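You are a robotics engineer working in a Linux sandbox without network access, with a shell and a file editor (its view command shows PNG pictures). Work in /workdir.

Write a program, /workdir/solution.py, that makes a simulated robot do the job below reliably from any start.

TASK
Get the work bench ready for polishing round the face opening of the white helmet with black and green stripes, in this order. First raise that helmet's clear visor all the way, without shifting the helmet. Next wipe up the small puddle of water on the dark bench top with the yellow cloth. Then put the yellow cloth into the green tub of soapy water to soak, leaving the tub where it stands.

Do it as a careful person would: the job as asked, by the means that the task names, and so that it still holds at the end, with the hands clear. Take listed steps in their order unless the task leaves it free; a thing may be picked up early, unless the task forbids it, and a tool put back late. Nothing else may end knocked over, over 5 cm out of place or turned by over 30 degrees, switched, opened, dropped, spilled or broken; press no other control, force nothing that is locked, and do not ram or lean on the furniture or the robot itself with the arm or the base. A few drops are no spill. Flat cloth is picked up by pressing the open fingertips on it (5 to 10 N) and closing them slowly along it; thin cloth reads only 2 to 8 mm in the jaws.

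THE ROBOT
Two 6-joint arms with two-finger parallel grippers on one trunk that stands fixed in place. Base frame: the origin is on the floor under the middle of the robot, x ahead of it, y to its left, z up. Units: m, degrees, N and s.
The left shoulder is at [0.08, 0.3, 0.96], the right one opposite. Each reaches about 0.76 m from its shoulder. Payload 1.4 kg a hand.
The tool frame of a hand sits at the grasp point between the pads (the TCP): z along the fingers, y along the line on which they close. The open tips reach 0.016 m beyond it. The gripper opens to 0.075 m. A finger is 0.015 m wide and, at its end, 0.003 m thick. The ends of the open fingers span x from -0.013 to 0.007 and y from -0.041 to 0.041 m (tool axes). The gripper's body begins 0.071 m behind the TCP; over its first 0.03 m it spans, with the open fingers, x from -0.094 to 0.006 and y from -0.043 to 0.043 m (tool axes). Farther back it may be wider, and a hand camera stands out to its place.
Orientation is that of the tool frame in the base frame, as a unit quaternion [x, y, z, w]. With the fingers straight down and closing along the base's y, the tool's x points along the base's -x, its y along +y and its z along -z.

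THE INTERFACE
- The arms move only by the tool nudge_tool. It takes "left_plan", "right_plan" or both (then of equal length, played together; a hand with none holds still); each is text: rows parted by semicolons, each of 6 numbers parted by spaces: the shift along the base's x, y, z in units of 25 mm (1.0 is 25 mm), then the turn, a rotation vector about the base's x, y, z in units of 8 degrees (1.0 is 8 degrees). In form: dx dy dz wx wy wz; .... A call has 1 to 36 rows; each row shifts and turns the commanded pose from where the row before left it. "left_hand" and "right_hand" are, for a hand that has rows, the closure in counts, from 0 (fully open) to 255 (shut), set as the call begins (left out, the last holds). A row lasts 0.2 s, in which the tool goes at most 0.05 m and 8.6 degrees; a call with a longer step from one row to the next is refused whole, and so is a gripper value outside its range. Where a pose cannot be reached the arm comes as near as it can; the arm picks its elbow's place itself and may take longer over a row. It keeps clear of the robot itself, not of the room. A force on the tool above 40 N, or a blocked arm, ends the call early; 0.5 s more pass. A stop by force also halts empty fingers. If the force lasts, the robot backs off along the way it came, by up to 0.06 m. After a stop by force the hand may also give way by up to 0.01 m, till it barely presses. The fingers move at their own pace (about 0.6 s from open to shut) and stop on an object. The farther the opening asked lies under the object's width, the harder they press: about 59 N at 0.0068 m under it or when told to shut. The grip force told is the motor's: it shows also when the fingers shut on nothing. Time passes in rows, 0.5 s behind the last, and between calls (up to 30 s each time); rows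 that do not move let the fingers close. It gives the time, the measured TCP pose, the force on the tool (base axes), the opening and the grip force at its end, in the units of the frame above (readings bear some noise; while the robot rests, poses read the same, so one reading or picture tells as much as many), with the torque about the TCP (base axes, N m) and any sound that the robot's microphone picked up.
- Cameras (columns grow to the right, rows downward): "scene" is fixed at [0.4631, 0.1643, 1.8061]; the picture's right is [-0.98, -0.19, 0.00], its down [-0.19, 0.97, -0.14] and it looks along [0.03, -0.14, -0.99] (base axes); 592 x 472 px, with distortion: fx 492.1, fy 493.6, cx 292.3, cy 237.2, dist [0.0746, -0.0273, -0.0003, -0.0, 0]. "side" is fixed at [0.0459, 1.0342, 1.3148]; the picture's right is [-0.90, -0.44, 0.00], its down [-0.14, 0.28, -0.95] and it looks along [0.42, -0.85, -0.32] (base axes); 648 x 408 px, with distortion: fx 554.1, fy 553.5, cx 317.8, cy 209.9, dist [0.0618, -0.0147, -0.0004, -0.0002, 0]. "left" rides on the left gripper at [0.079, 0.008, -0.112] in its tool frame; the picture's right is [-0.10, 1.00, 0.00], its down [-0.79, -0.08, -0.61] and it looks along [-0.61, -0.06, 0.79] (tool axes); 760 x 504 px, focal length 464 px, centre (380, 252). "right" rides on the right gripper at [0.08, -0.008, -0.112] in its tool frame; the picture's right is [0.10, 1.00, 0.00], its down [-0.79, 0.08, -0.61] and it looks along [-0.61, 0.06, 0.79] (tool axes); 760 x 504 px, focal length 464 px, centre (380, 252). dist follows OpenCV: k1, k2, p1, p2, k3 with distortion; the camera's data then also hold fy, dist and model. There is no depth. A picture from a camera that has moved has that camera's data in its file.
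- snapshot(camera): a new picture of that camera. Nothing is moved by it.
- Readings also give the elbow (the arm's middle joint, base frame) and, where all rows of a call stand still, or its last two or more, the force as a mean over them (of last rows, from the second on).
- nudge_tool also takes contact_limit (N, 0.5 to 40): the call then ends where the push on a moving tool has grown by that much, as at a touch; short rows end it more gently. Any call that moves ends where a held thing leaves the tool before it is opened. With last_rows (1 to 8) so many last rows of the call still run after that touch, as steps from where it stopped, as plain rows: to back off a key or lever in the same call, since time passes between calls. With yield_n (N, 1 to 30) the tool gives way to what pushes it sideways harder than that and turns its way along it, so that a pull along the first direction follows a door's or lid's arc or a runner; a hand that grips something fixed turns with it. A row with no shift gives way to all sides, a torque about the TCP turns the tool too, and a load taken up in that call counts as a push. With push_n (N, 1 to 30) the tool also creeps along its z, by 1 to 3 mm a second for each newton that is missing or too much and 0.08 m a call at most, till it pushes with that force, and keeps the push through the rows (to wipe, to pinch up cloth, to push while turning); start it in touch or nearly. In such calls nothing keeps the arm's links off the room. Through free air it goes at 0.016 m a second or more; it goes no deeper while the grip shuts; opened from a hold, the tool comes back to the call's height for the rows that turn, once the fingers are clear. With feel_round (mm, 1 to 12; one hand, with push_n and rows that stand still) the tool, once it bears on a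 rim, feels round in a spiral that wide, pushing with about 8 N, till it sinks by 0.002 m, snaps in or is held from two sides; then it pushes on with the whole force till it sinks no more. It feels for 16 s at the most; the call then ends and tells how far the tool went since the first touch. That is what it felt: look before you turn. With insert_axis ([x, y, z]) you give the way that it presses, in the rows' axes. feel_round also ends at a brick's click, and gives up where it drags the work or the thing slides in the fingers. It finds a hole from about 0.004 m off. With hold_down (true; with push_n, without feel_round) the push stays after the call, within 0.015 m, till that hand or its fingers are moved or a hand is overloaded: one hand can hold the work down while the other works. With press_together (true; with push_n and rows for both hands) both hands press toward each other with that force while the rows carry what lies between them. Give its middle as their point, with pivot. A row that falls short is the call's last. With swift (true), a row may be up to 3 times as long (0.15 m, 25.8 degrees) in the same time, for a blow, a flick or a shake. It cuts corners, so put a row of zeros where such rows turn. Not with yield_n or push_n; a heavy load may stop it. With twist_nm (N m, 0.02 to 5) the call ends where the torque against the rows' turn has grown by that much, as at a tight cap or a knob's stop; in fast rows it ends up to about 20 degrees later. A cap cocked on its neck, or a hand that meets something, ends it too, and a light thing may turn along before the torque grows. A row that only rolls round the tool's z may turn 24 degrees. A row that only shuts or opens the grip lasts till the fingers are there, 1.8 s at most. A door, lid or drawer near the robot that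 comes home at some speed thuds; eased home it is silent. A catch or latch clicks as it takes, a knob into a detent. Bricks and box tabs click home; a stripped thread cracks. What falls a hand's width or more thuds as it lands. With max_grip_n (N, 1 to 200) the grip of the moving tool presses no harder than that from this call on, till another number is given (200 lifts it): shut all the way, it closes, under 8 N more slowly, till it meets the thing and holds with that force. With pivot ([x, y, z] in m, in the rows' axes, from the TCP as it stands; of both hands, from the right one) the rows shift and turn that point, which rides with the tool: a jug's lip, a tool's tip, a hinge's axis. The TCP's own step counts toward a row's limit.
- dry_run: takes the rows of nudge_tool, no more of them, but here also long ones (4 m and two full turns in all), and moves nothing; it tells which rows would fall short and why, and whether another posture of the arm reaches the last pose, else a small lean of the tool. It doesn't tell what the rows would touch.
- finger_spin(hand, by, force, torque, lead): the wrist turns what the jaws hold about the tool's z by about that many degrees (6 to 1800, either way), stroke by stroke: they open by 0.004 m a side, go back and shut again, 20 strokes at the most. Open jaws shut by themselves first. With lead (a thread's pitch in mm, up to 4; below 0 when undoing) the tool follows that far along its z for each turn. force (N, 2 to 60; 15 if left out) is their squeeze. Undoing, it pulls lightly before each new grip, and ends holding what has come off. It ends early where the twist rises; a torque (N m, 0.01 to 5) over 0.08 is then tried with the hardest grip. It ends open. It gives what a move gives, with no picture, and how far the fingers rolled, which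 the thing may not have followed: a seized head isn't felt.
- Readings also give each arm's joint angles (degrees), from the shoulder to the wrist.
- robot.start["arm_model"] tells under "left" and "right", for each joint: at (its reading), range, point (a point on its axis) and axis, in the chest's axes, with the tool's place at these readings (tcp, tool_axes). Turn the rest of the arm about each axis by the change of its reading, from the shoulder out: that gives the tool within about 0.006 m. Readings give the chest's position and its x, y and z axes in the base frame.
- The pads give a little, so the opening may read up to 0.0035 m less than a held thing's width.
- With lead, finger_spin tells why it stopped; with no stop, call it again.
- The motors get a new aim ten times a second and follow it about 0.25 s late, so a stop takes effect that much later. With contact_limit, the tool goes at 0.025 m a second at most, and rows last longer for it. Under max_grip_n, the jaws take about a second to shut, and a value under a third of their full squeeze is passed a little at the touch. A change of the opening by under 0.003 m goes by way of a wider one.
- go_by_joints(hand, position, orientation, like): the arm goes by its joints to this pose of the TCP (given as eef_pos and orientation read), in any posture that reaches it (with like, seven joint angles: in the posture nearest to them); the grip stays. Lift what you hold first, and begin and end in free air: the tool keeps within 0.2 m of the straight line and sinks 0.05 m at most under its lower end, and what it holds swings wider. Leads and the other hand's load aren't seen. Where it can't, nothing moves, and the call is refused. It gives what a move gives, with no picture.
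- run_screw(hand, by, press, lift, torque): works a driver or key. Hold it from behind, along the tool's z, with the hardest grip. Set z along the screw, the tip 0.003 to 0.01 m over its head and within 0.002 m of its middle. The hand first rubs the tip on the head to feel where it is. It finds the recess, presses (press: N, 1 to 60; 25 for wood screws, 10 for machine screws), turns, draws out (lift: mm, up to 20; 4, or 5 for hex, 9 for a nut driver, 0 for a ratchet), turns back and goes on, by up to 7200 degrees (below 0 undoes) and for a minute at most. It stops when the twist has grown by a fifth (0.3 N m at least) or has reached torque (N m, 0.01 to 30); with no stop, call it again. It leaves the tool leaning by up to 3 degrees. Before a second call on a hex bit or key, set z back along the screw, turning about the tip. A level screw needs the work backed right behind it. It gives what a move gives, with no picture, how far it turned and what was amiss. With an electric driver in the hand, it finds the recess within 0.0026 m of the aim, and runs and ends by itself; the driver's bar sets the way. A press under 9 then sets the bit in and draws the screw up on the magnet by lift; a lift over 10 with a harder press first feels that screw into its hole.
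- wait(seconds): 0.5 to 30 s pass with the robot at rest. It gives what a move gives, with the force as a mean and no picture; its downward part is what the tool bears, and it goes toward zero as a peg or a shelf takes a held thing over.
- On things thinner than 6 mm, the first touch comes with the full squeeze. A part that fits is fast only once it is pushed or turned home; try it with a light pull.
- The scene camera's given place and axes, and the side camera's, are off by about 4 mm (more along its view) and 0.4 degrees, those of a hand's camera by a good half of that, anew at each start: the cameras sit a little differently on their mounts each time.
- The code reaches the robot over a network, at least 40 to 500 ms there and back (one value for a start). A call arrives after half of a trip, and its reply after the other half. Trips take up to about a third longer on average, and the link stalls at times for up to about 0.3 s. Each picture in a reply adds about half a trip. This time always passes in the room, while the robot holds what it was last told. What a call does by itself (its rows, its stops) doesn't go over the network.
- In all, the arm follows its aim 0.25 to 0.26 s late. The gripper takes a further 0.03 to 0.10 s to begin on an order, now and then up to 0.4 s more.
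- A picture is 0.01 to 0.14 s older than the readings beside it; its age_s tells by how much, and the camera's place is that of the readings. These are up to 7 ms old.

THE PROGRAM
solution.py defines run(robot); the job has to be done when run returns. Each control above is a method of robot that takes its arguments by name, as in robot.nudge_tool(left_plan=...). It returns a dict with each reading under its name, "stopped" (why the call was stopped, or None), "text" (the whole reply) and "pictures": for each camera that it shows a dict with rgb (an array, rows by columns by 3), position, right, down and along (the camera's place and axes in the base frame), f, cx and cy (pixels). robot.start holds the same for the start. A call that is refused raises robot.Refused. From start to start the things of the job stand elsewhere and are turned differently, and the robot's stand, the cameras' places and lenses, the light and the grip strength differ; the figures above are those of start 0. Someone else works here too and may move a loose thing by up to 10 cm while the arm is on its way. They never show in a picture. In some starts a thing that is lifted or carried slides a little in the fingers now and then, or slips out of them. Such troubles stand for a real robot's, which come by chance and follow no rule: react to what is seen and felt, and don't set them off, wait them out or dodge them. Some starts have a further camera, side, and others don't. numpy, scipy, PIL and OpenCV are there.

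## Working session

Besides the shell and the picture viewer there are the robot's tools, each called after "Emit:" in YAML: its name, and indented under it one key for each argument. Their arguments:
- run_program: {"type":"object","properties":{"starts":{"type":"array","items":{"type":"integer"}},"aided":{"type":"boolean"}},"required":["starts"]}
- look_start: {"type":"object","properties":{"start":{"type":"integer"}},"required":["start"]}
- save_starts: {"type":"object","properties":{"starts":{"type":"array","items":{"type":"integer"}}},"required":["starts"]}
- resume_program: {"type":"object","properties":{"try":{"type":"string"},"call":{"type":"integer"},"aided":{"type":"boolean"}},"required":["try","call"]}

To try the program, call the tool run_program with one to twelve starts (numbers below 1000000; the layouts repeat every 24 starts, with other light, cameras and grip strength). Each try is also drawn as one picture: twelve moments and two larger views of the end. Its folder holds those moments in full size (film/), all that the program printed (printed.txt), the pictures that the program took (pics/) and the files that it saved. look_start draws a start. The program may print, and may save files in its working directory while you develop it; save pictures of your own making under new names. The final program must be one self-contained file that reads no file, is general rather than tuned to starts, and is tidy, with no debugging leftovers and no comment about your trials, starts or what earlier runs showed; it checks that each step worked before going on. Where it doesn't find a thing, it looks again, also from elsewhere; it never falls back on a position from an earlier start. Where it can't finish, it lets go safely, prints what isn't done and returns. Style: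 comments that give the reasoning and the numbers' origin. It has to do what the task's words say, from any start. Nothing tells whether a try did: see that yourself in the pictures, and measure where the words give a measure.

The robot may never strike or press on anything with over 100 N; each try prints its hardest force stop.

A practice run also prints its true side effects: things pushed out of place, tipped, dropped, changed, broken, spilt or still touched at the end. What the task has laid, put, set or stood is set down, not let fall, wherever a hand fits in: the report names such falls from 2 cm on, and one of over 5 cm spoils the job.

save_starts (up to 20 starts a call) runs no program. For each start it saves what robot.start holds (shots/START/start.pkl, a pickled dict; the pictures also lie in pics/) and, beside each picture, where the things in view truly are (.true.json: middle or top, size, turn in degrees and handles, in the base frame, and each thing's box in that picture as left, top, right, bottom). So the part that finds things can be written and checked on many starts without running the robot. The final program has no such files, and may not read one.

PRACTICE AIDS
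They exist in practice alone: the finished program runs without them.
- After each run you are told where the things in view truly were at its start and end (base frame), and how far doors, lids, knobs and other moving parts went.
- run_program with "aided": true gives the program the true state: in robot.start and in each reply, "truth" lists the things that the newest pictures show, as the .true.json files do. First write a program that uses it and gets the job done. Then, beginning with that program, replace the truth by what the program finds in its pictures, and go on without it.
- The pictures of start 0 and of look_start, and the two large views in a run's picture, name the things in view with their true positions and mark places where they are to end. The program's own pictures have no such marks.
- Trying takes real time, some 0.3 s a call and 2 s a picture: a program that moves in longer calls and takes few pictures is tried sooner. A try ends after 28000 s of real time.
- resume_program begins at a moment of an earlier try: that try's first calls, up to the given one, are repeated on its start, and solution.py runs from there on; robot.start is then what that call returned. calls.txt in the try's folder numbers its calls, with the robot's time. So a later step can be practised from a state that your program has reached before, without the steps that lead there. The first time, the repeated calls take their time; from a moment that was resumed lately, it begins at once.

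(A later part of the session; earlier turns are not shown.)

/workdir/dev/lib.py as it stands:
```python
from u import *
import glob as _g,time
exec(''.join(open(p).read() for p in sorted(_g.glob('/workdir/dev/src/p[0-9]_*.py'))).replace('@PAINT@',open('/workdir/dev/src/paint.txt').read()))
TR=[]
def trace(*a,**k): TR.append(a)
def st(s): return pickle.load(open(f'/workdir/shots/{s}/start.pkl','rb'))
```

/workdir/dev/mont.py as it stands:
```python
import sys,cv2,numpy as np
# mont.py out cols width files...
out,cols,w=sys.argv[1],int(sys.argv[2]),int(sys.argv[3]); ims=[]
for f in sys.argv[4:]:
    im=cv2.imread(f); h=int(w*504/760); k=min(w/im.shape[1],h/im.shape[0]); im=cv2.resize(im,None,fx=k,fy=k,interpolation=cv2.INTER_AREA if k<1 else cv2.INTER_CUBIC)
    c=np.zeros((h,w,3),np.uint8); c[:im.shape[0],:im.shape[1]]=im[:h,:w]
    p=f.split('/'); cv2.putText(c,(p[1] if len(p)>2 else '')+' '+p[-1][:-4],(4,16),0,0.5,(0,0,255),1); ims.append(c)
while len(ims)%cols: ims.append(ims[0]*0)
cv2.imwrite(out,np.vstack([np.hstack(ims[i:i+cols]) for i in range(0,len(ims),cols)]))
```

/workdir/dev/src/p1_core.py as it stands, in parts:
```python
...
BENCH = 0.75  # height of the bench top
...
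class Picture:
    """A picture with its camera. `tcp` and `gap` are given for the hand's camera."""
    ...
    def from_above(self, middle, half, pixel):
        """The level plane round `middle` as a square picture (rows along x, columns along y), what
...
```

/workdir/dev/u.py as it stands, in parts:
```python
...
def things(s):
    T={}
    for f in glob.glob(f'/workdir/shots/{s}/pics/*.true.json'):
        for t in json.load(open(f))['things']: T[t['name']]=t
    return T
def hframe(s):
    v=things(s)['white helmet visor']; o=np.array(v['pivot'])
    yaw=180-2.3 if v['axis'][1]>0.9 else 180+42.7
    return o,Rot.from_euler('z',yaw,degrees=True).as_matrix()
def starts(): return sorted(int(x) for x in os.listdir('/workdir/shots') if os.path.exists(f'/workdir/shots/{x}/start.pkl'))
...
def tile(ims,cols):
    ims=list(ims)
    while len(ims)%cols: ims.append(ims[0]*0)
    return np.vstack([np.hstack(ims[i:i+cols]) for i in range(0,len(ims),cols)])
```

```bash
cd /workdir/dev && cat src/p2_helmet.py | cut -c1-200 && cat u.py t14.py && ls ../shots ../runs && ls ../runs/007_start0/pics | head -80
```

```text
# ---------------------------------------------------------------------------------- the helmet
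# Helmet frame: origin in the middle of the visor's hinge line, x out of the face opening, z up.
# The shape, the paint and the visor's edge were measured on pictures of this model of helmet.

HINGE_HEIGHT = 0.126  # over the bench
SHELL_AXES, SHELL_CENTRE = np.array([0.139, 0.126, 0.135]), np.array([0.004, 0, 0.007])
VISOR_STOP = 75.0  # the hinge's travel from shut to fully raised

# The paint as seen from the hinge, 3 degrees to a sign: rows from behind the crown (111 degrees
# up) to the face opening (3), columns from the helmet's right (-81) to its left (81).
PAINT = """
@PAINT@"""
# Lightness and greenness of each sign, with the shell's white as 1.
INKS = {"#": (0.13, 0.01), "X": (0.29, 0.02), "+": (0.5, 0.03), "-": (0.74, 0.02), ".": (0.99, 0.04),
        "G": (0.54, 0.53), "g": (0.76, 0.33), "D": (0.39, 0.27)}


class Shell:
    """Points of the painted shell with their normals and colours; every `stride`-th sign."""

    def __init__(self, stride):
        inks = np.array([[INKS[sign] for sign in row] for row in PAINT.split()])
        self.inks = ndimage.gaussian_filter(inks, (0.8 * (stride - 1), 0.8 * (stride - 1), 0))
        self.blur = 0.0025 if stride == 1 else 0.007  # the pictures are blurred to match
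        up, across = np.radians(grid(np.arange(111, 2, -3 * stride), np.arange(-81, 82, 3 * stride))).T
        ways = np.c_[np.cos(across) * np.cos(up), np.sin(across), np.cos(across) * np.sin(up)]
        on = ways / length(ways / SHELL_AXES)[:, None]
        self.points, self.normals = on + SHELL_CENTRE, on / SHELL_AXES ** 2 / length(on / SHELL_AXES ** 2)[:, None]
        self.colours, self.area = self.inks[::stride, ::stride].reshape(-1, 2), np.cos(across)

    def toward(self, ways):
        """The colours in the given directions from the hinge, and where the paint is known."""
        up, across = np.degrees(np.arctan2(ways[..., 2], ways[..., 0])), np.degrees(np.arcsin(ways[..., 1]))
        return sample(self.inks, np.stack([across + 81, 111 - up], -1) / 3), (up < 112) & (np.abs(across) < 82)


FINE_SHELL, COARSE_SHELL = Shell(1), Shell(2)


def visor_edge(angle, around=0.0):
    """Points of the visor's lower edge in the helmet frame, `around` degrees from its middle."""
    a = np.radians(around)
    drop = 0.0329 + 0.0192 * np.sin(a) ** 2 - 0.0283 * np.sin(a) ** 4
    edge = np.stack([0.2039 * np.cos(a) ** 0.712, 0.1217 * np.sin(a), -drop], -1)  # at 20 degrees
    return edge @ about(Y, 20 - angle).T


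class Helmet:
    """A pose of the upright helmet: `state` is the hinge's place, the yaw and a skew.

    The hand is truly turned some degrees from where it is read. The skew is that turn about the
    TCP; with it, a fit in the hand's picture places the helmet rightly against the fingertips.
    """

    def __init__(self, state, match=0.0, seen=0):
        self.state, self.match, self.seen = np.array(state, float), match, seen
        self.hinge, self.yaw = self.state[:3], self.state[3]
        self.skew = Rotation.from_rotvec(self.state[4:], degrees=True).as_matrix()

    def place(self, points):
        return self.hinge + points @ about(Z, self.yaw).T

    def as_seen(self, picture, points):
        """Where the picture's camera, as it is read, must take helmet points to be."""
        points = self.place(points)
        return points if picture.tcp is None else picture.tcp + (points - picture.tcp) @ self.skew.T


def paint_channels(picture, near, blur):
    """Lightness and greenness, without the small highlights, blurred by `blur` m at `near`."""
    red, green, blue = picture.rgb.transpose(2, 0, 1)
    channels = np.dstack([picture.grey, 1.5 * np.maximum(green - (red + blue) / 2, 0)])
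    if picture.tcp is not None:
        channels = cv2.medianBlur(channels, 5)
    front = near + 0.11 * (picture.origin - near) / length(picture.origin - near)
    return cv2.GaussianBlur(channels, (0, 0), blur * picture.scale(front))


def correlation(seen, visible, painted, known):
    """Correlate each row of seen colours with each row of painted ones, under the weights of both.
    Also gives the sums of the weights."""
    total = visible @ known.T + 1e-6
    cross = seen_square = painted_square = 0
    for a, b in zip(np.moveaxis(seen, -1, 0), np.moveaxis(painted, -1, 0)):
        sum_a, sum_b = (visible * a) @ known.T, visible @ (known * b).T
        cross = cross + (visible * a) @ (known * b).T - sum_a * sum_b / total
        seen_square = seen_square + (visible * a * a) @ known.T - sum_a ** 2 / total
        painted_square = painted_square + visible @ (known * b * b).T - sum_b ** 2 / total
    return cross / np.sqrt(np.maximum(seen_square * painted_square, 1e-3)), total


def fit_helmet(picture, guess, spread):
    """Slide the painted shell over the picture till it fits (Gauss-Newton, coarse then fine).
    `spread` tells how far each part of the state may be from the guess."""
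    state, spread = guess.state.copy(), np.array(spread)
    deltas = np.diag([0.0005] * 3 + [0.15] * 4)
    for shell, rounds in ((COARSE_SHELL, 5), (FINE_SHELL, 6)):
        channels = paint_channels(picture, state[:3], shell.blur)
        for _ in range(rounds):
            helmet = Helmet(state)
            points = helmet.as_seen(picture, shell.points)
            normals = helmet.as_seen(picture, shell.points + shell.normals) - points
            facing = ((picture.origin - points) * normals).sum(1) / length(picture.origin - points)
            use = (facing > 0.35) & picture.shows(picture.project(points))
            if use.sum() < 20:
                return Helmet(state)
            colours, weights = shell.colours[use], (facing * shell.area)[use]

            def look(trial):
                return sample(channels, picture.project(Helmet(trial).as_seen(picture, shell.points[use])))

            # The light: a gain that varies with the normal, and some haze on the lightness.
            seen, lit = look(state), np.c_[shell.normals[use], np.ones(use.sum())]
            terms = np.r_[np.c_[lit * colours[:, :1], lit[:, 3]], np.c_[lit * colours[:, 1:], 0 * lit[:, 3]]]
            weighted = terms.T * np.r_[weights, weights]
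            light = np.linalg.solve(weighted @ terms + np.diag([0.5, 0.5, 0.5, 1e-6, 0.5]), weighted @ seen.T.ravel())
            gain = np.maximum(lit @ light[:4], 30)[:, None]
            error = (seen - [light[4], 0]) / gain - colours
            # Neighbouring points err alike, so each counts as if it were 0.15 off; those that
            # are further off (reflections, things in front) count less.
            robust = np.repeat(weights / (1 + (error ** 2).sum(1) / 0.15 ** 2), 2) / 0.15 ** 2
            jac = np.stack([((look(state + d) - look(state - d)) / gain).ravel() / (2 * d.sum()) for d in deltas], 1)
            state = state - np.linalg.solve((jac.T * robust) @ jac + np.diag(spread ** -2.0),
                                            (jac.T * robust) @ error.ravel() + (state - guess.state) / spread ** 2)
    match, _ = correlation(seen, weights, colours, np.ones(len(weights)))
    return Helmet(state, match, use.sum())


def is_match(helmet):
    return helmet.match > 0.86 and helmet.seen > 120


def find_helmet(picture, near=None):
    """Search the picture for the helmet: all over the bench, or within 0.14 m of a known pose."""
    by_hand = picture.tcp is not None
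    if near is None:
        middle, reach, yaws = np.array([0.4, 0, BENCH + HINGE_HEIGHT]), 1.0, np.arange(0, 360, 8)
    else:
        middle, reach, yaws = near.hinge, 0.14, near.yaw + np.arange(-40, 41, 8)
    steps = np.arange(-reach, reach + 0.001, 0.014)
    # A hand's skew of 6 degrees shifts the helmet's seeming height by up to 0.04 m.
    hinges = middle + grid(steps, steps, np.arange(-0.042, 0.043, 0.014) if by_hand else [0.0])
    hinges = hinges[length(hinges - picture.origin) > 0.2]
    if near is None:
        middle = picture.origin + picture.axes[:, 2] * (0.5 if by_hand else 1.0)
    channels = paint_channels(picture, middle, COARSE_SHELL.blur)

    # Only places with green paint in view are worth trying at every yaw.
    red, green, blue = cv2.blur(picture.rgb, (3, 3)).transpose(2, 0, 1)
    striped = (green > 1.3 * red + 5) & (green > 1.2 * blue + 5) & (picture.free > 0)
    if striped.sum() < 30:
        return None
    distance = ndimage.distance_transform_edt(~striped)
    uv = picture.project(hinges + 0.04 * Z)
    inside = np.clip(uv, 0, np.array(distance.shape[::-1]) - 1)
    hinges = hinges[(sample(distance, inside) + length(uv - inside)) * length(hinges - picture.origin)
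                    < 0.17 * picture.lens[0, 0]]
    if not len(hinges):
        return None

    # Taken as a ball, the shell is sampled once at each place and then compared at all yaws:
    # 600 directions, spread evenly over its upper half by the golden angle.
    rise, turn = np.linspace(0.03, 1, 600), np.arange(600) * np.pi * (3 - 5 ** 0.5)
    ways = np.c_[np.sqrt(1 - rise ** 2) * np.cos(turn), np.sqrt(1 - rise ** 2) * np.sin(turn), rise]
    painted, known = COARSE_SHELL.toward(np.array([ways @ about(Z, yaw) for yaw in yaws]))
    scores = []
    for part in np.array_split(hinges + SHELL_CENTRE * Z, len(hinges) // 1000 + 1):
        rays, uv = picture.origin - part, picture.project(part[:, None] + SHELL_AXES[2] * ways)
        visible = picture.shows(uv) & (rays @ ways.T - SHELL_AXES[2] > 0.3 * length(rays)[:, None])
        index = np.clip(uv + 0.5, 0, np.array(distance.shape[::-1]) - 1).astype(int)
        match, count = correlation(channels[index[..., 1], index[..., 0]], 1.0 * visible, painted, 1.0 * known)
        scores.append(match - 1.5 / np.sqrt(count + 1))  # a small patch matches by chance more easily
    tries = np.c_[np.vstack(scores).ravel(), np.repeat(hinges, len(yaws), 0), np.tile(yaws, len(hinges))]
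    fits = []
    spread = [0.03, 0.03, 0.025, 15, 5, 5, 3] if by_hand else [0.03, 0.03, 0.003, 15, 1, 1, 1]
    while len(tries) and len(fits) < 5:
        best = tries[tries[:, 0].argmax(), 1:]
        fits.append(fit_helmet(picture, Helmet(np.r_[best, 0, 0, 0]), spread))
        if fits[-1].match > 0.9 and fits[-1].seen > 300:
            break
        tries = tries[(length(tries[:, 1:4] - best[:3]) > 0.03) | (np.abs(wrap(tries[:, 4] - best[3])) > 20)]
    trace("find_helmet", [(round(f.match, 3), f.seen) for f in fits])  #DBG
    return max(filter(is_match, fits), key=lambda fit: fit.match, default=None)


def measure_visor(picture, helmet, low, high):
    """The visor's angle between `low` and `high`, or None if its edge does not show.

    The clear visor shows only by its edge, a line 2 to 4 pixels wide. The paint and the outlines
    of other things are steps or soft, which opening and closing the picture leaves as they are.
    """
    root, kernel = cv2.GaussianBlur(np.sqrt(picture.grey + 10), (0, 0), 0.6), np.ones((5, 5), np.uint8)
    lines = cv2.morphologyEx(root, cv2.MORPH_CLOSE, kernel) - cv2.morphologyEx(root, cv2.MORPH_OPEN, kernel)
    lines = cv2.GaussianBlur(np.minimum(lines, 0.8), (0, 0), 1.5)
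    angles, scores = np.arange(low, high, 0.1), []
    for angle in angles:
        uv = picture.project(helmet.as_seen(picture, visor_edge(angle, np.arange(-50, 50, 0.5))))
        uv = uv[picture.shows(uv)]
        scores.append(sample(lines, uv).mean() if len(uv) > 15 else 0)
    trace("  visor", angles[np.argmax(scores)], max(scores), np.median(scores), max([s for a, s in zip(angles, scores) if abs(a - angles[np.argmax(scores)]) > 2.5], default=0.))  #DBG
    return angles[np.argmax(scores)] if max(scores) > np.min(scores) + 0.15 else None


import cv2,numpy as np,json,glob,os,pickle,sys
from scipy.spatial.transform import Rotation as Rot
np.set_printoptions(precision=4,suppress=True,linewidth=160)
def load(path):
    j=json.load(open(path.replace('.png','.json'))); j['rgb']=cv2.imread(path)[...,::-1].copy(); return j
class Cam:
    def __init__(s,j):
        s.rgb=j['rgb']; s.p=np.array(j['position'],float)
        s.R=Rot.from_matrix(np.array([j['right'],j['down'],j['along']]).T).as_matrix()
        s.K=np.array([[j['f'],0,j['cx']],[0,j.get('fy',j['f']),j['cy']],[0,0,1.]]); s.d=np.array(j.get('dist',np.zeros(5)),float)
    def proj(s,P):
        c=(np.asarray(P,float)-s.p)@s.R; x=c[...,:2]/c[...,2:]; r=(x**2).sum(-1,keepdims=True)
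        x=x*(1+s.d[0]*r+s.d[1]*r*r)
        return x*[s.K[0,0],s.K[1,1]]+s.K[:2,2]
    def ray(s,uv):
        x=cv2.undistortPoints(np.asarray(uv,float).reshape(-1,1,2),s.K,s.d).reshape(-1,2)
        return np.c_[x,np.ones(len(x))]@s.R.T
    def onz(s,uv,z):
        r=s.ray(uv); return s.p+r*((z-s.p[2])/r[:,2])[:,None]
def things(s):
    T={}
    for f in glob.glob(f'/workdir/shots/{s}/pics/*.true.json'):
        for t in json.load(open(f))['things']: T[t['name']]=t
    return T
def hframe(s):
    v=things(s)['white helmet visor']; o=np.array(v['pivot'])
    yaw=180-2.3 if v['axis'][1]>0.9 else 180+42.7
    return o,Rot.from_euler('z',yaw,degrees=True).as_matrix()
def starts(): return sorted(int(x) for x in os.listdir('/workdir/shots') if os.path.exists(f'/workdir/shots/{x}/start.pkl'))
def shot(s,c): return Cam(load(f'/workdir/shots/{s}/pics/000_{c}.png'))
def zoom(cam,c,half,n=600,gamma=0.7):
    z=(np.array(c)-cam.p)@cam.R[:,2]; u,v=cam.proj(c); k=n/(2*half*cam.K[0,0]/z)
    M=np.array([[k,0,n/2-k*u],[0,k,n/2-k*v]])
    o=cv2.warpAffine(cam.rgb[...,::-1],M,(n,n),flags=cv2.INTER_CUBIC)
    return (255*(o/255.)**gamma).astype(np.uint8),(lambda P: cam.proj(P)*k+M[:,2])
def poly(im,uv,col,closed=False,th=1): cv2.polylines(im,[np.round(np.asarray(uv)*16).astype(np.int32)],closed,col,th,cv2.LINE_AA,4)
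def dots(im,uv,col,r=1.5):
    for p in np.asarray(uv).reshape(-1,2):
        if np.all(np.abs(p)<1e4): cv2.circle(im,tuple(np.round(p*16).astype(int)),int(r*16),col,-1,cv2.LINE_AA,4)
def tile(ims,cols):
    ims=list(ims)
    while len(ims)%cols: ims.append(ims[0]*0)
    return np.vstack([np.hstack(ims[i:i+cols]) for i in range(0,len(ims),cols)])
from lib import *
def fmt(a): return ' '.join(str(np.round(x,3)) for x in a[1:])
for s in starts():
    S=st(s); T=things(s); o,R=hframe(s); pd=o+R@[.469,.031,-.126]
    for c in sys.argv[1:]:
        p=Picture(S['pictures'][c]); t0=time.time(); TR.clear(); t=find_tub(p); out=[s,c,'tub %.2f'%TR[-1][1],t and ((t.middle-T['green tub']['centre'])[:2]*1000).round(),t and wrap(t.yaw-T['green tub']['yaw']-90,180)]
        TR.clear(); k=find_cloth(p); out+=['cloth',k and ((k.middle-T['yellow polishing cloth']['centre'])[:2]*1000).round(),k and round(wrap(k.yaw-bearing(R[:,0]),180)),[float(round(a[2],1)) for a in TR]]
        TR.clear(); w=find_water(p,np.array([.45,.15,.75]),.6,(.016,.025,.036)); out+=['water',[(((a-pd)[:2]*1000).round(),float(round(b,3))) for a,b in w],'%.1fs'%(time.time()-t0)]
        print(*out)
        for a in TR:
            if length(a[2]-pd)>.03 or a is max(TR,key=lambda a:a[1]): print('      ',fmt(a))
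../runs:
003_start0
004_start0
005_start0
006_start0
006_start8
007_start0
008_start1
008_start12
008_start13
008_start3
009_start1
009_start12
009_start3
010_start12
010_start18

../shots:
0
1
10
11
12
13
14
15
17
18
19
2
20
21
3
5
6
7
8
9
000_left.json
000_left.png
000_right.json
000_right.png
000_scene.json
000_scene.png
000_side.json
000_side.png
005_left.json
005_left.png
006_side.json
006_side.png
009_left.json
009_left.png
010_side.json
010_side.png
013_left.json
013_left.png
014_side.json
014_side.png
015_scene.json
015_scene.png
017_left.json
017_left.png
018_side.json
018_side.png
021_left.json
021_left.png
022_side.json
022_side.png
025_left.json
025_left.png
026_side.json
026_side.png
029_left.json
029_left.png
030_side.json
030_side.png
031_scene.json
031_scene.png
035_left.json
035_left.png
036_side.json
036_side.png
038_left.json
038_left.png
039_side.json
039_side.png
042_left.json
042_left.png
043_side.json
043_side.png
046_left.json
046_left.png
047_side.json
047_side.png
048_scene.json
048_scene.png
051_left.json
051_left.png
052_side.json
052_side.png
054_scene.json
054_scene.png
056_left.json
056_left.png
057_side.json
057_side.png
058_scene.json
058_scene.png
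060_left.json
060_left.png
061_side.json
061_side.png
064_left.json
064_left.png
065_side.json
065_side.png
066_scene.json
066_scene.png
```

```bash
cd /workdir/dev && python - <<'E'
from lib import *
ims=[]
for s in starts():
    S=st(s); o,R=hframe(s); pd=o+R@[.469,.031,-.126]
    p=Picture(S['pictures']['scene'])
    v,valid,pl=p.from_above(np.array([*pd[:2],BENCH]),0.12,0.0008)
    v=(255*(np.clip(v,0,255)/255)**0.7).astype(np.uint8)[::-1,::-1,::-1].copy()
    cv2.putText(v,str(s),(5,20),0,0.6,(0,0,255),2)
    ims.append(v)
cv2.imwrite('z.png',tile(ims,5))
print(things(0).keys())
E
cat ../shots/0/pics/000_scene.true.json | head -c 2500
```

```text
dict_keys(['white helmet visor', 'yellow polishing cloth', 'green tub', 'grey helmet visor', 'orange applicator sponge', 'paper cup', 'grey buffing cloth', 'chin strap ring', 'tissue scrap', 'black and yellow helmet', 'matt black helmet', 'grey helmet', 'black and yellow helmet visor'])
{"time_s": 0.0, "things": [{"name": "white helmet visor", "centre": [0.794, 0.165, 0.887], "handles": [[0.718, 0.099, 0.838]], "moves": "turns", "axis": [0.04, 1.0, 0.0], "pivot": [0.902, 0.16, 0.876], "now": 19.8, "shut_open": [0.0, 75.0], "box": [29, 187, 179, 336]}, {"name": "yellow polishing cloth", "centre": [0.513, 0.293, 0.753], "corners": [[0.588, 0.25, 0.755], [0.568, 0.349, 0.755], [0.431, 0.333, 0.753], [0.442, 0.26, 0.757]], "top_z": 0.765, "box": [222, 335, 272, 386]}, {"name": "green tub", "centre": [0.475, -0.095, 0.814], "size": [0.129, 0.215, 0.128], "yaw": -67.0, "tilt": 0, "foot_top_z": [0.75, 0.878], "box": [258, 133, 372, 216]}, {"name": "grey helmet visor", "centre": [0.638, 0.543, 0.86], "handles": [[0.708, 0.497, 0.808]], "moves": "turns", "axis": [-1.0, 0.0, 0.0], "pivot": [0.638, 0.628, 0.874], "now": -0.0, "shut_open":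 [0.0, 75.0], "box": [108, 451, 211, 479]}, {"name": "orange applicator sponge", "centre": [0.662, 0.108, 0.762], "corners": [[0.687, 0.12, 0.765], [0.643, 0.128, 0.765], [0.637, 0.096, 0.765], [0.681, 0.088, 0.765]], "top_z": 0.774, "box": [195, 250, 222, 273]}, {"name": "paper cup", "centre": [0.747, 0.349, 0.781], "size": [0.072, 0.07, 0.056], "yaw": -68.0, "tilt": 1, "foot_top_z": [0.752, 0.809], "box": [115, 353, 157, 393]}, {"name": "grey buffing cloth", "centre": [0.717, -0.154, 0.759], "corners": [[0.766, -0.272, 0.762], [0.794, -0.036, 0.767], [0.629, -0.054, 0.763], [0.686, -0.279, 0.759]], "top_z": 0.774, "box": [160, 84, 240, 196]}, {"name": "chin strap ring", "centre": [0.701, 0.495, 0.755], "size": [0.029, 0.03, 0.012], "yaw": -90.0, "tilt": 0, "foot_top_z": [0.749, 0.762], "box": [136, 441, 155, 455]}, {"name": "tissue scrap", "centre": [0.774, 0.392, 0.754], "corners": [[0.785, 0.385, 0.753], [0.784, 0.4, 0.752], [0.763, 0.4, 0.752], [0.763, 0.383, 0.752]], "top_z": 0.757, "box": [120, 387, 130, 393]}, {"name": "black and yellow helmet", "centre": [0.478, -0.409, 0.483], "size": [0.256, 0.283, 0.259], "yaw": 180.0, "tilt": 0, "foot_top_z": [0.354, 0.613], "box": [283, 49, 375, 127]}, {"name": "matt black helmet", "centre": [0.67, -0.627, 0.764], "size": [0.256, 0.288, 0.259], "yaw": 0.0, "tilt": 0, "foot_top_z": [0.635, 0.894], "box": [233, -4, 301, 22]}, {"name": "grey helmet", "centre": [0.638, 0.629, 0.879], "size": [0.256, 0.283, 0.259], "yaw": 0.0, "tilt": 0, "foot_top_z": [0.75, 1.009], "box": [121, 473, 169, 479]}, {"name": "black and yellow helmet visor", "centre": [0.478, -0.315, 0.453], "ha
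```

View /workdir/dev/z.png

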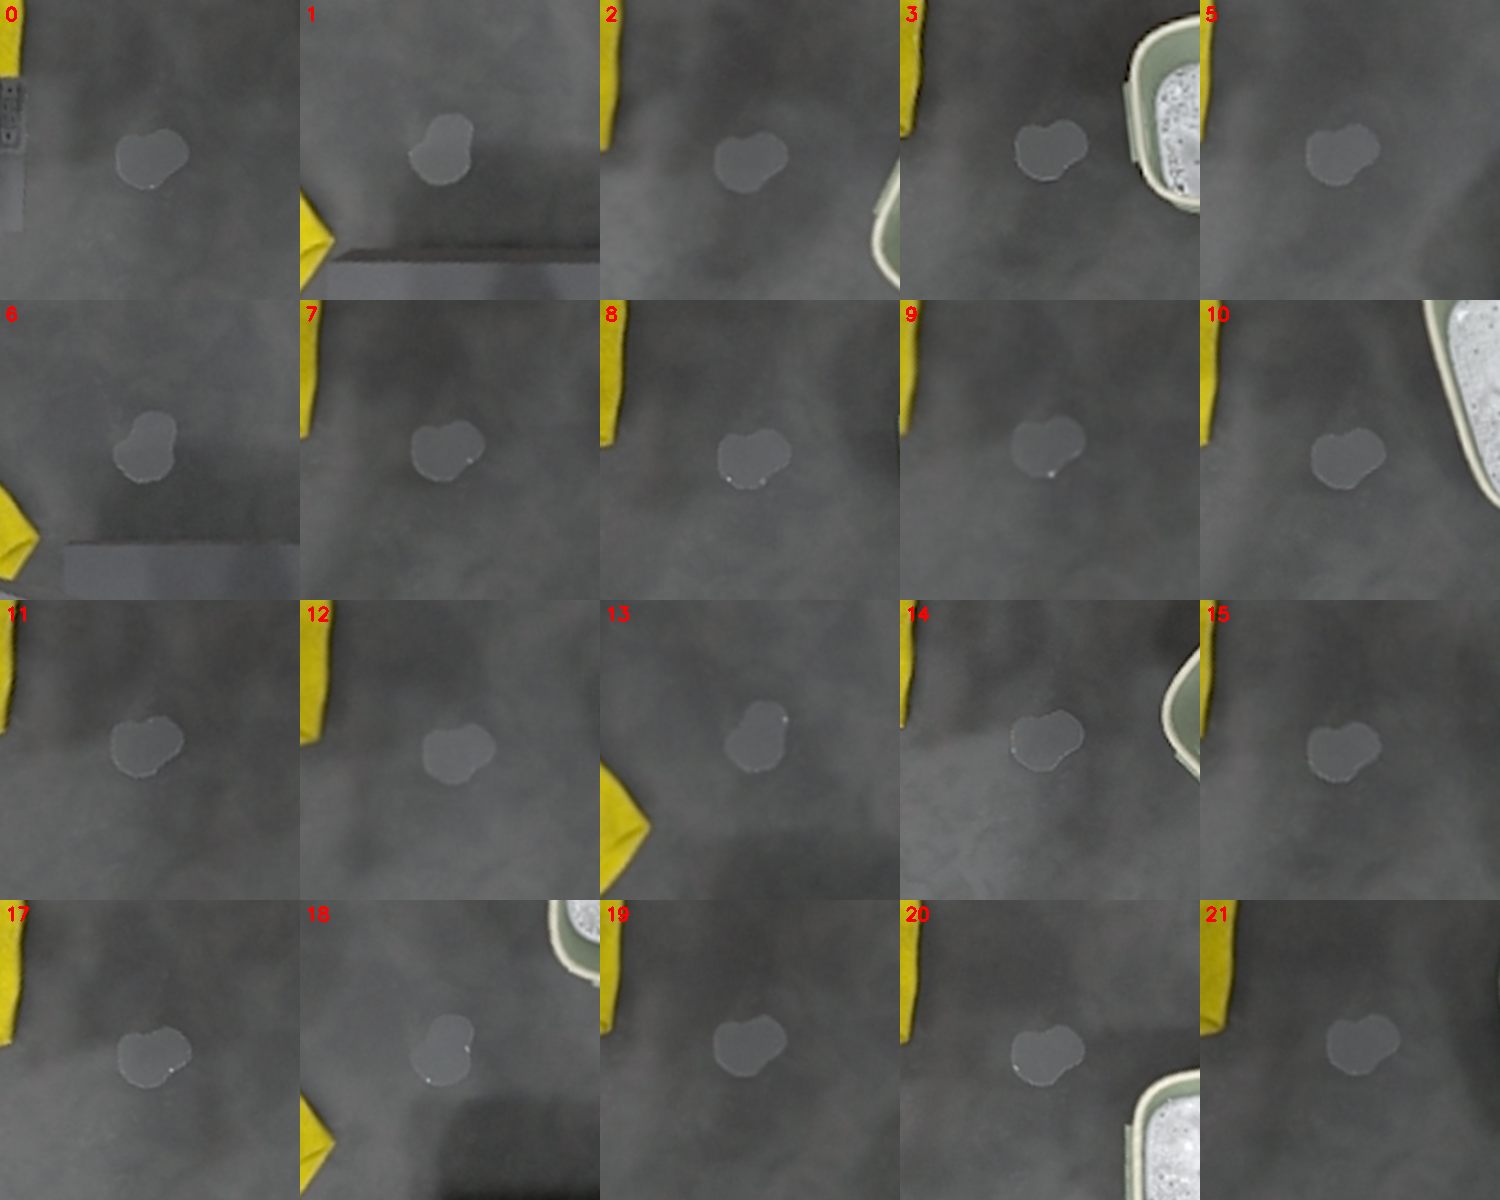

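View /workdir/dev/scene_0.png

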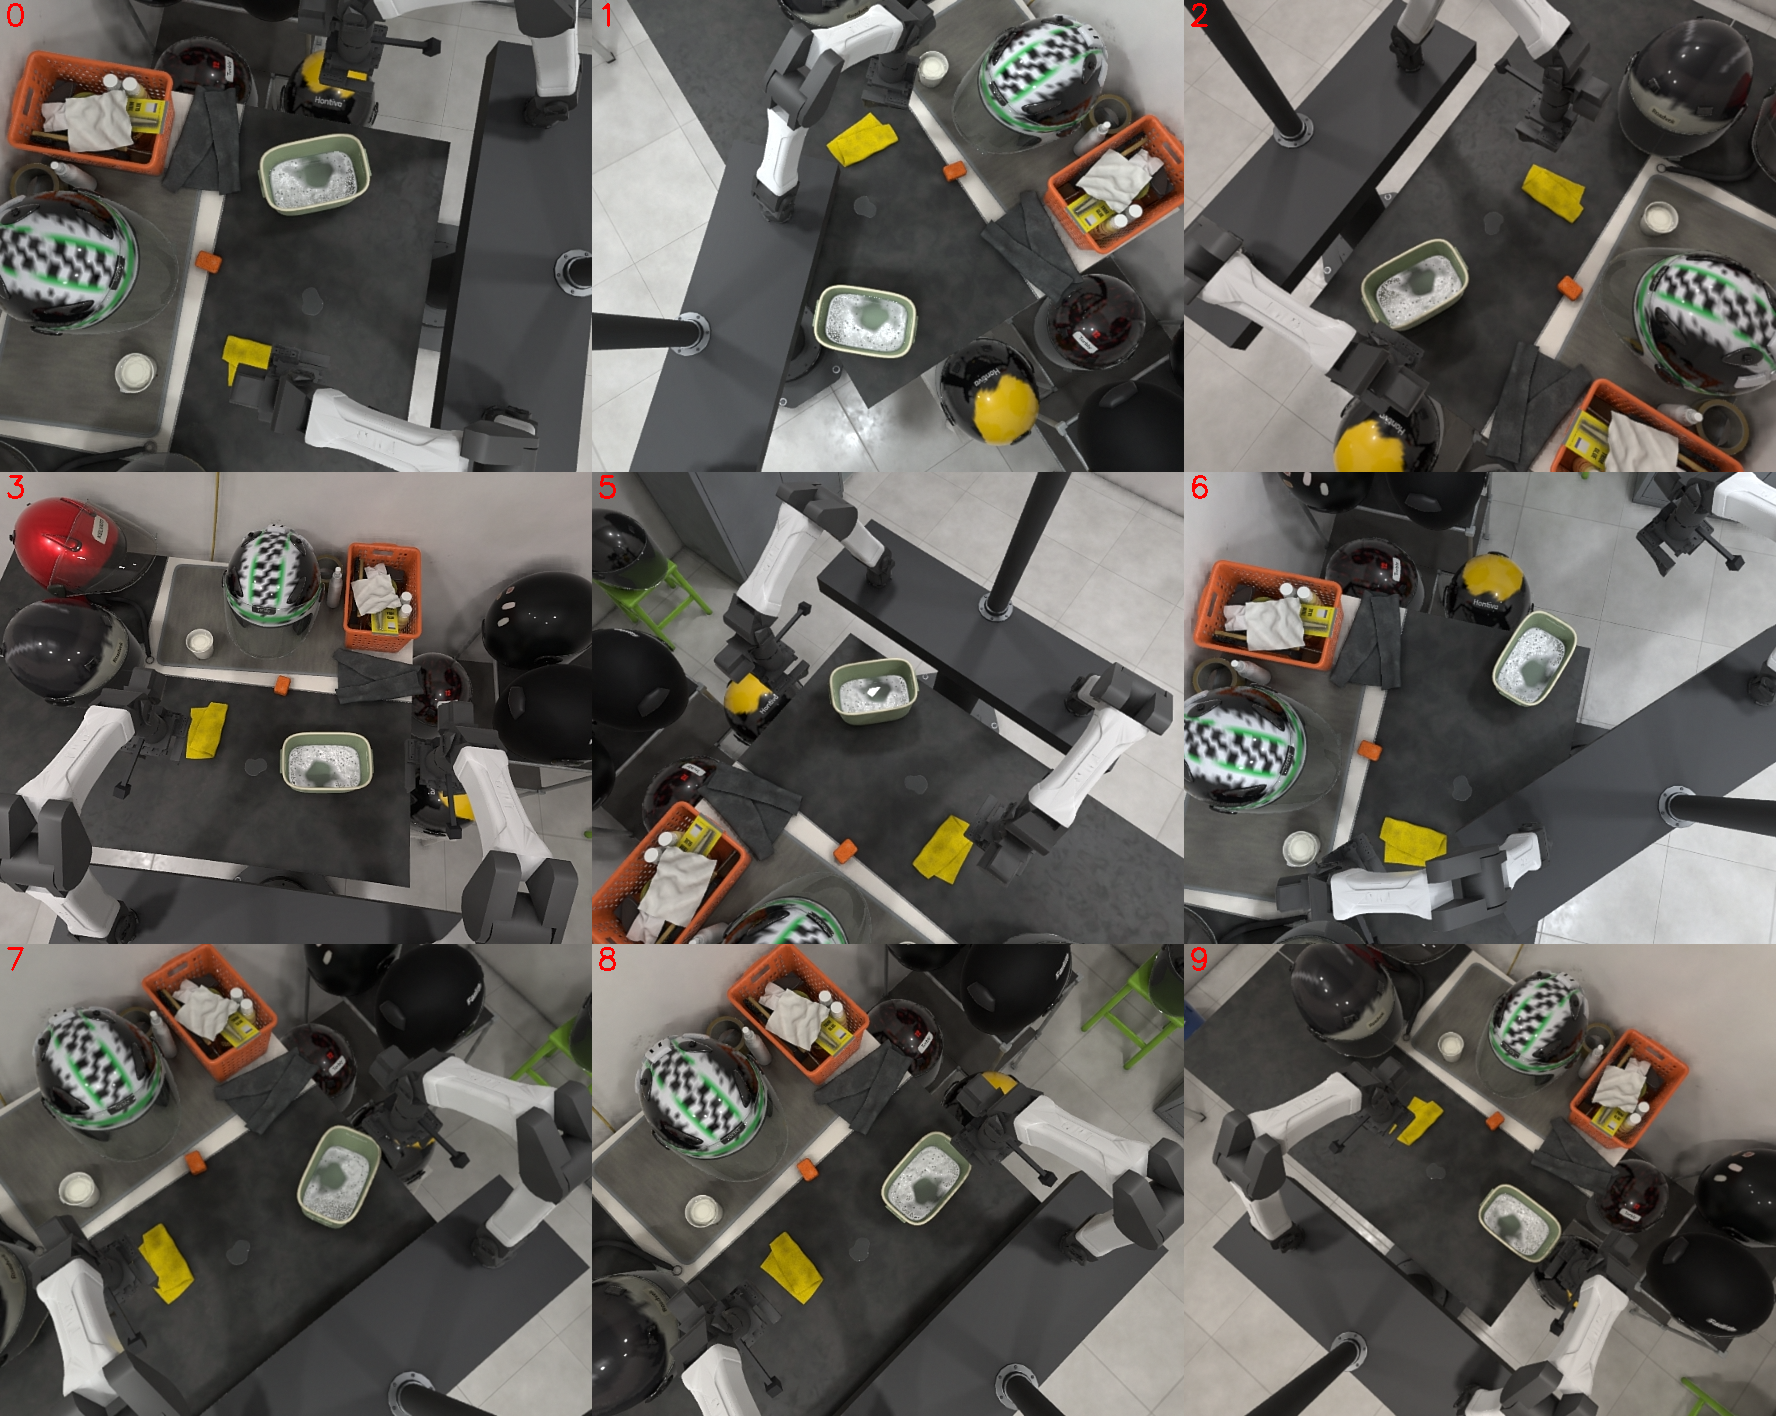

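```bash
cd /workdir/dev && P=../runs/007_start0/pics; python mont.py z.png 3 600 $P/000_left.png $P/005_left.png $P/009_left.png $P/013_left.png $P/017_left.png $P/021_left.png $P/025_left.png $P/029_left.png $P/035_left.png $P/038_left.png $P/042_left.png $P/046_left.png; cat e5.py | head -80
```

```text
def run(robot):
    np.set_printoptions(suppress=True,linewidth=160)
    L=Arm(robot,'left'); log=[]; rng=np.random.default_rng(int(robot.start['pictures']['scene']['f']*10))
    v=truth(robot.start,'white helmet visor'); piv=np.array(v['pivot']); hy=180-2.3 if v['axis'][1]>.9 else 222.7
    H=Rot.from_euler('z',hy,degrees=True).as_matrix()
    def snap(tag,cam='left'):
        r=robot.snapshot(camera=cam); v=truth(r,'white helmet visor'); h=truth(r,'white helmet')
        log.append(dict(tag=tag,cam=cam,pic=r['pictures'][cam],visor=v,helmet=h,pose=L.pose(),cmd=(L.cp,L.cR),q=L.last['left_joint angles'],hy=hy,piv0=piv))
        print('    ',tag,v and (v['now'],v['pivot']),h and (h['centre'],h['yaw'],h['tilt']))
    W=lambda p:piv+H@np.array(p)
    def aim(campos,target,roll):
        # put the camera at campos, looking at target
        d=target-campos; d/=np.linalg.norm(d); best=None
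        along=np.array([-.61,-.06,.79])
        from scipy.optimize import least_squares
        x=least_squares(lambda x: tool(x[0],x[1],roll)@along-d,[hy-180,50]).x
        R=tool(x[0],x[1],roll); return campos-R@[.079,.008,-.112],R
    def tour(tag,views):
        for c,t,roll in views:
            p,R=aim(W(c),W(t),roll); q,e=L.kin.ik(p,R,np.array(L.last['left_joint angles'])[L.kin.k])
            if e>1e-3: print('skip',c); continue
            q0=np.array(L.last['left_joint angles'])[L.kin.k]
            L.path([L.kin.fk(q0+(q-q0)*t) for t in np.linspace(0,1,5)[1:]],grip=rng.choice([0,255]).item() if roll else 0,step=.04,turn=8); snap(tag)
    L.go(L.cp+[0,0,.09])
    views=[([.45,-.05,.25],[.05,0,.07],0),([.36,0,.3],[.05,0,.07],0),([.42,.14,.2],[.05,0,.07],0),([.42,-.15,.2],[.05,0,.07],0),([.45,0,.1],[.05,0,.08],0)]
    tour('before',views)
    sign=-1 if hy>200 or piv[1]>.1 and piv[0]>.88 else (1 if piv[1]<.1 else -1)
    R=tool(hy-180-12,70,90*sign)
    def at(angle,depth,below=0.):
        el=np.radians(angle-29.4); e=np.array([np.cos(el),0,np.sin(el)]); t=np.array([-e[2],0,e[0]])
        return W(.205*e-(below+.006)*t)+R[:,2]*(depth-.016)
    L.go(W([.36,-.03,.1]),R,grip=255); snap('far')
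    L.go(at(19.8,-.04,.016),R); snap('pre')
    L.go(at(19.8,.022,.016),R,step=.015); snap('in')
    prev=15
    for a in (30,45,60,68,71,73,75,76.5,78):
        A=np.linspace(prev,a,int((a-prev)/2.5)+2)[1:]; prev=a
        L.path([(at(x,.024-max(0,x-68)*.0012),R) for x in A],step=.02); snap('lift%g'%a)
    L.go(L.cp-[0,0,.015],R,step=.01); snap('down')
    L.go(L.cp-R[:,2]*.05,R); snap('back')
    L.go(L.cp-R[:,2]*.05-[0,0,.03],R); snap('back2')
    L.go(W([.36,-.03,.15]),R); snap('far2')
    tour('after',views); snap('end','scene'); snap('end','side')
    pickle.dump(log,open('log.pkl','wb'))
```

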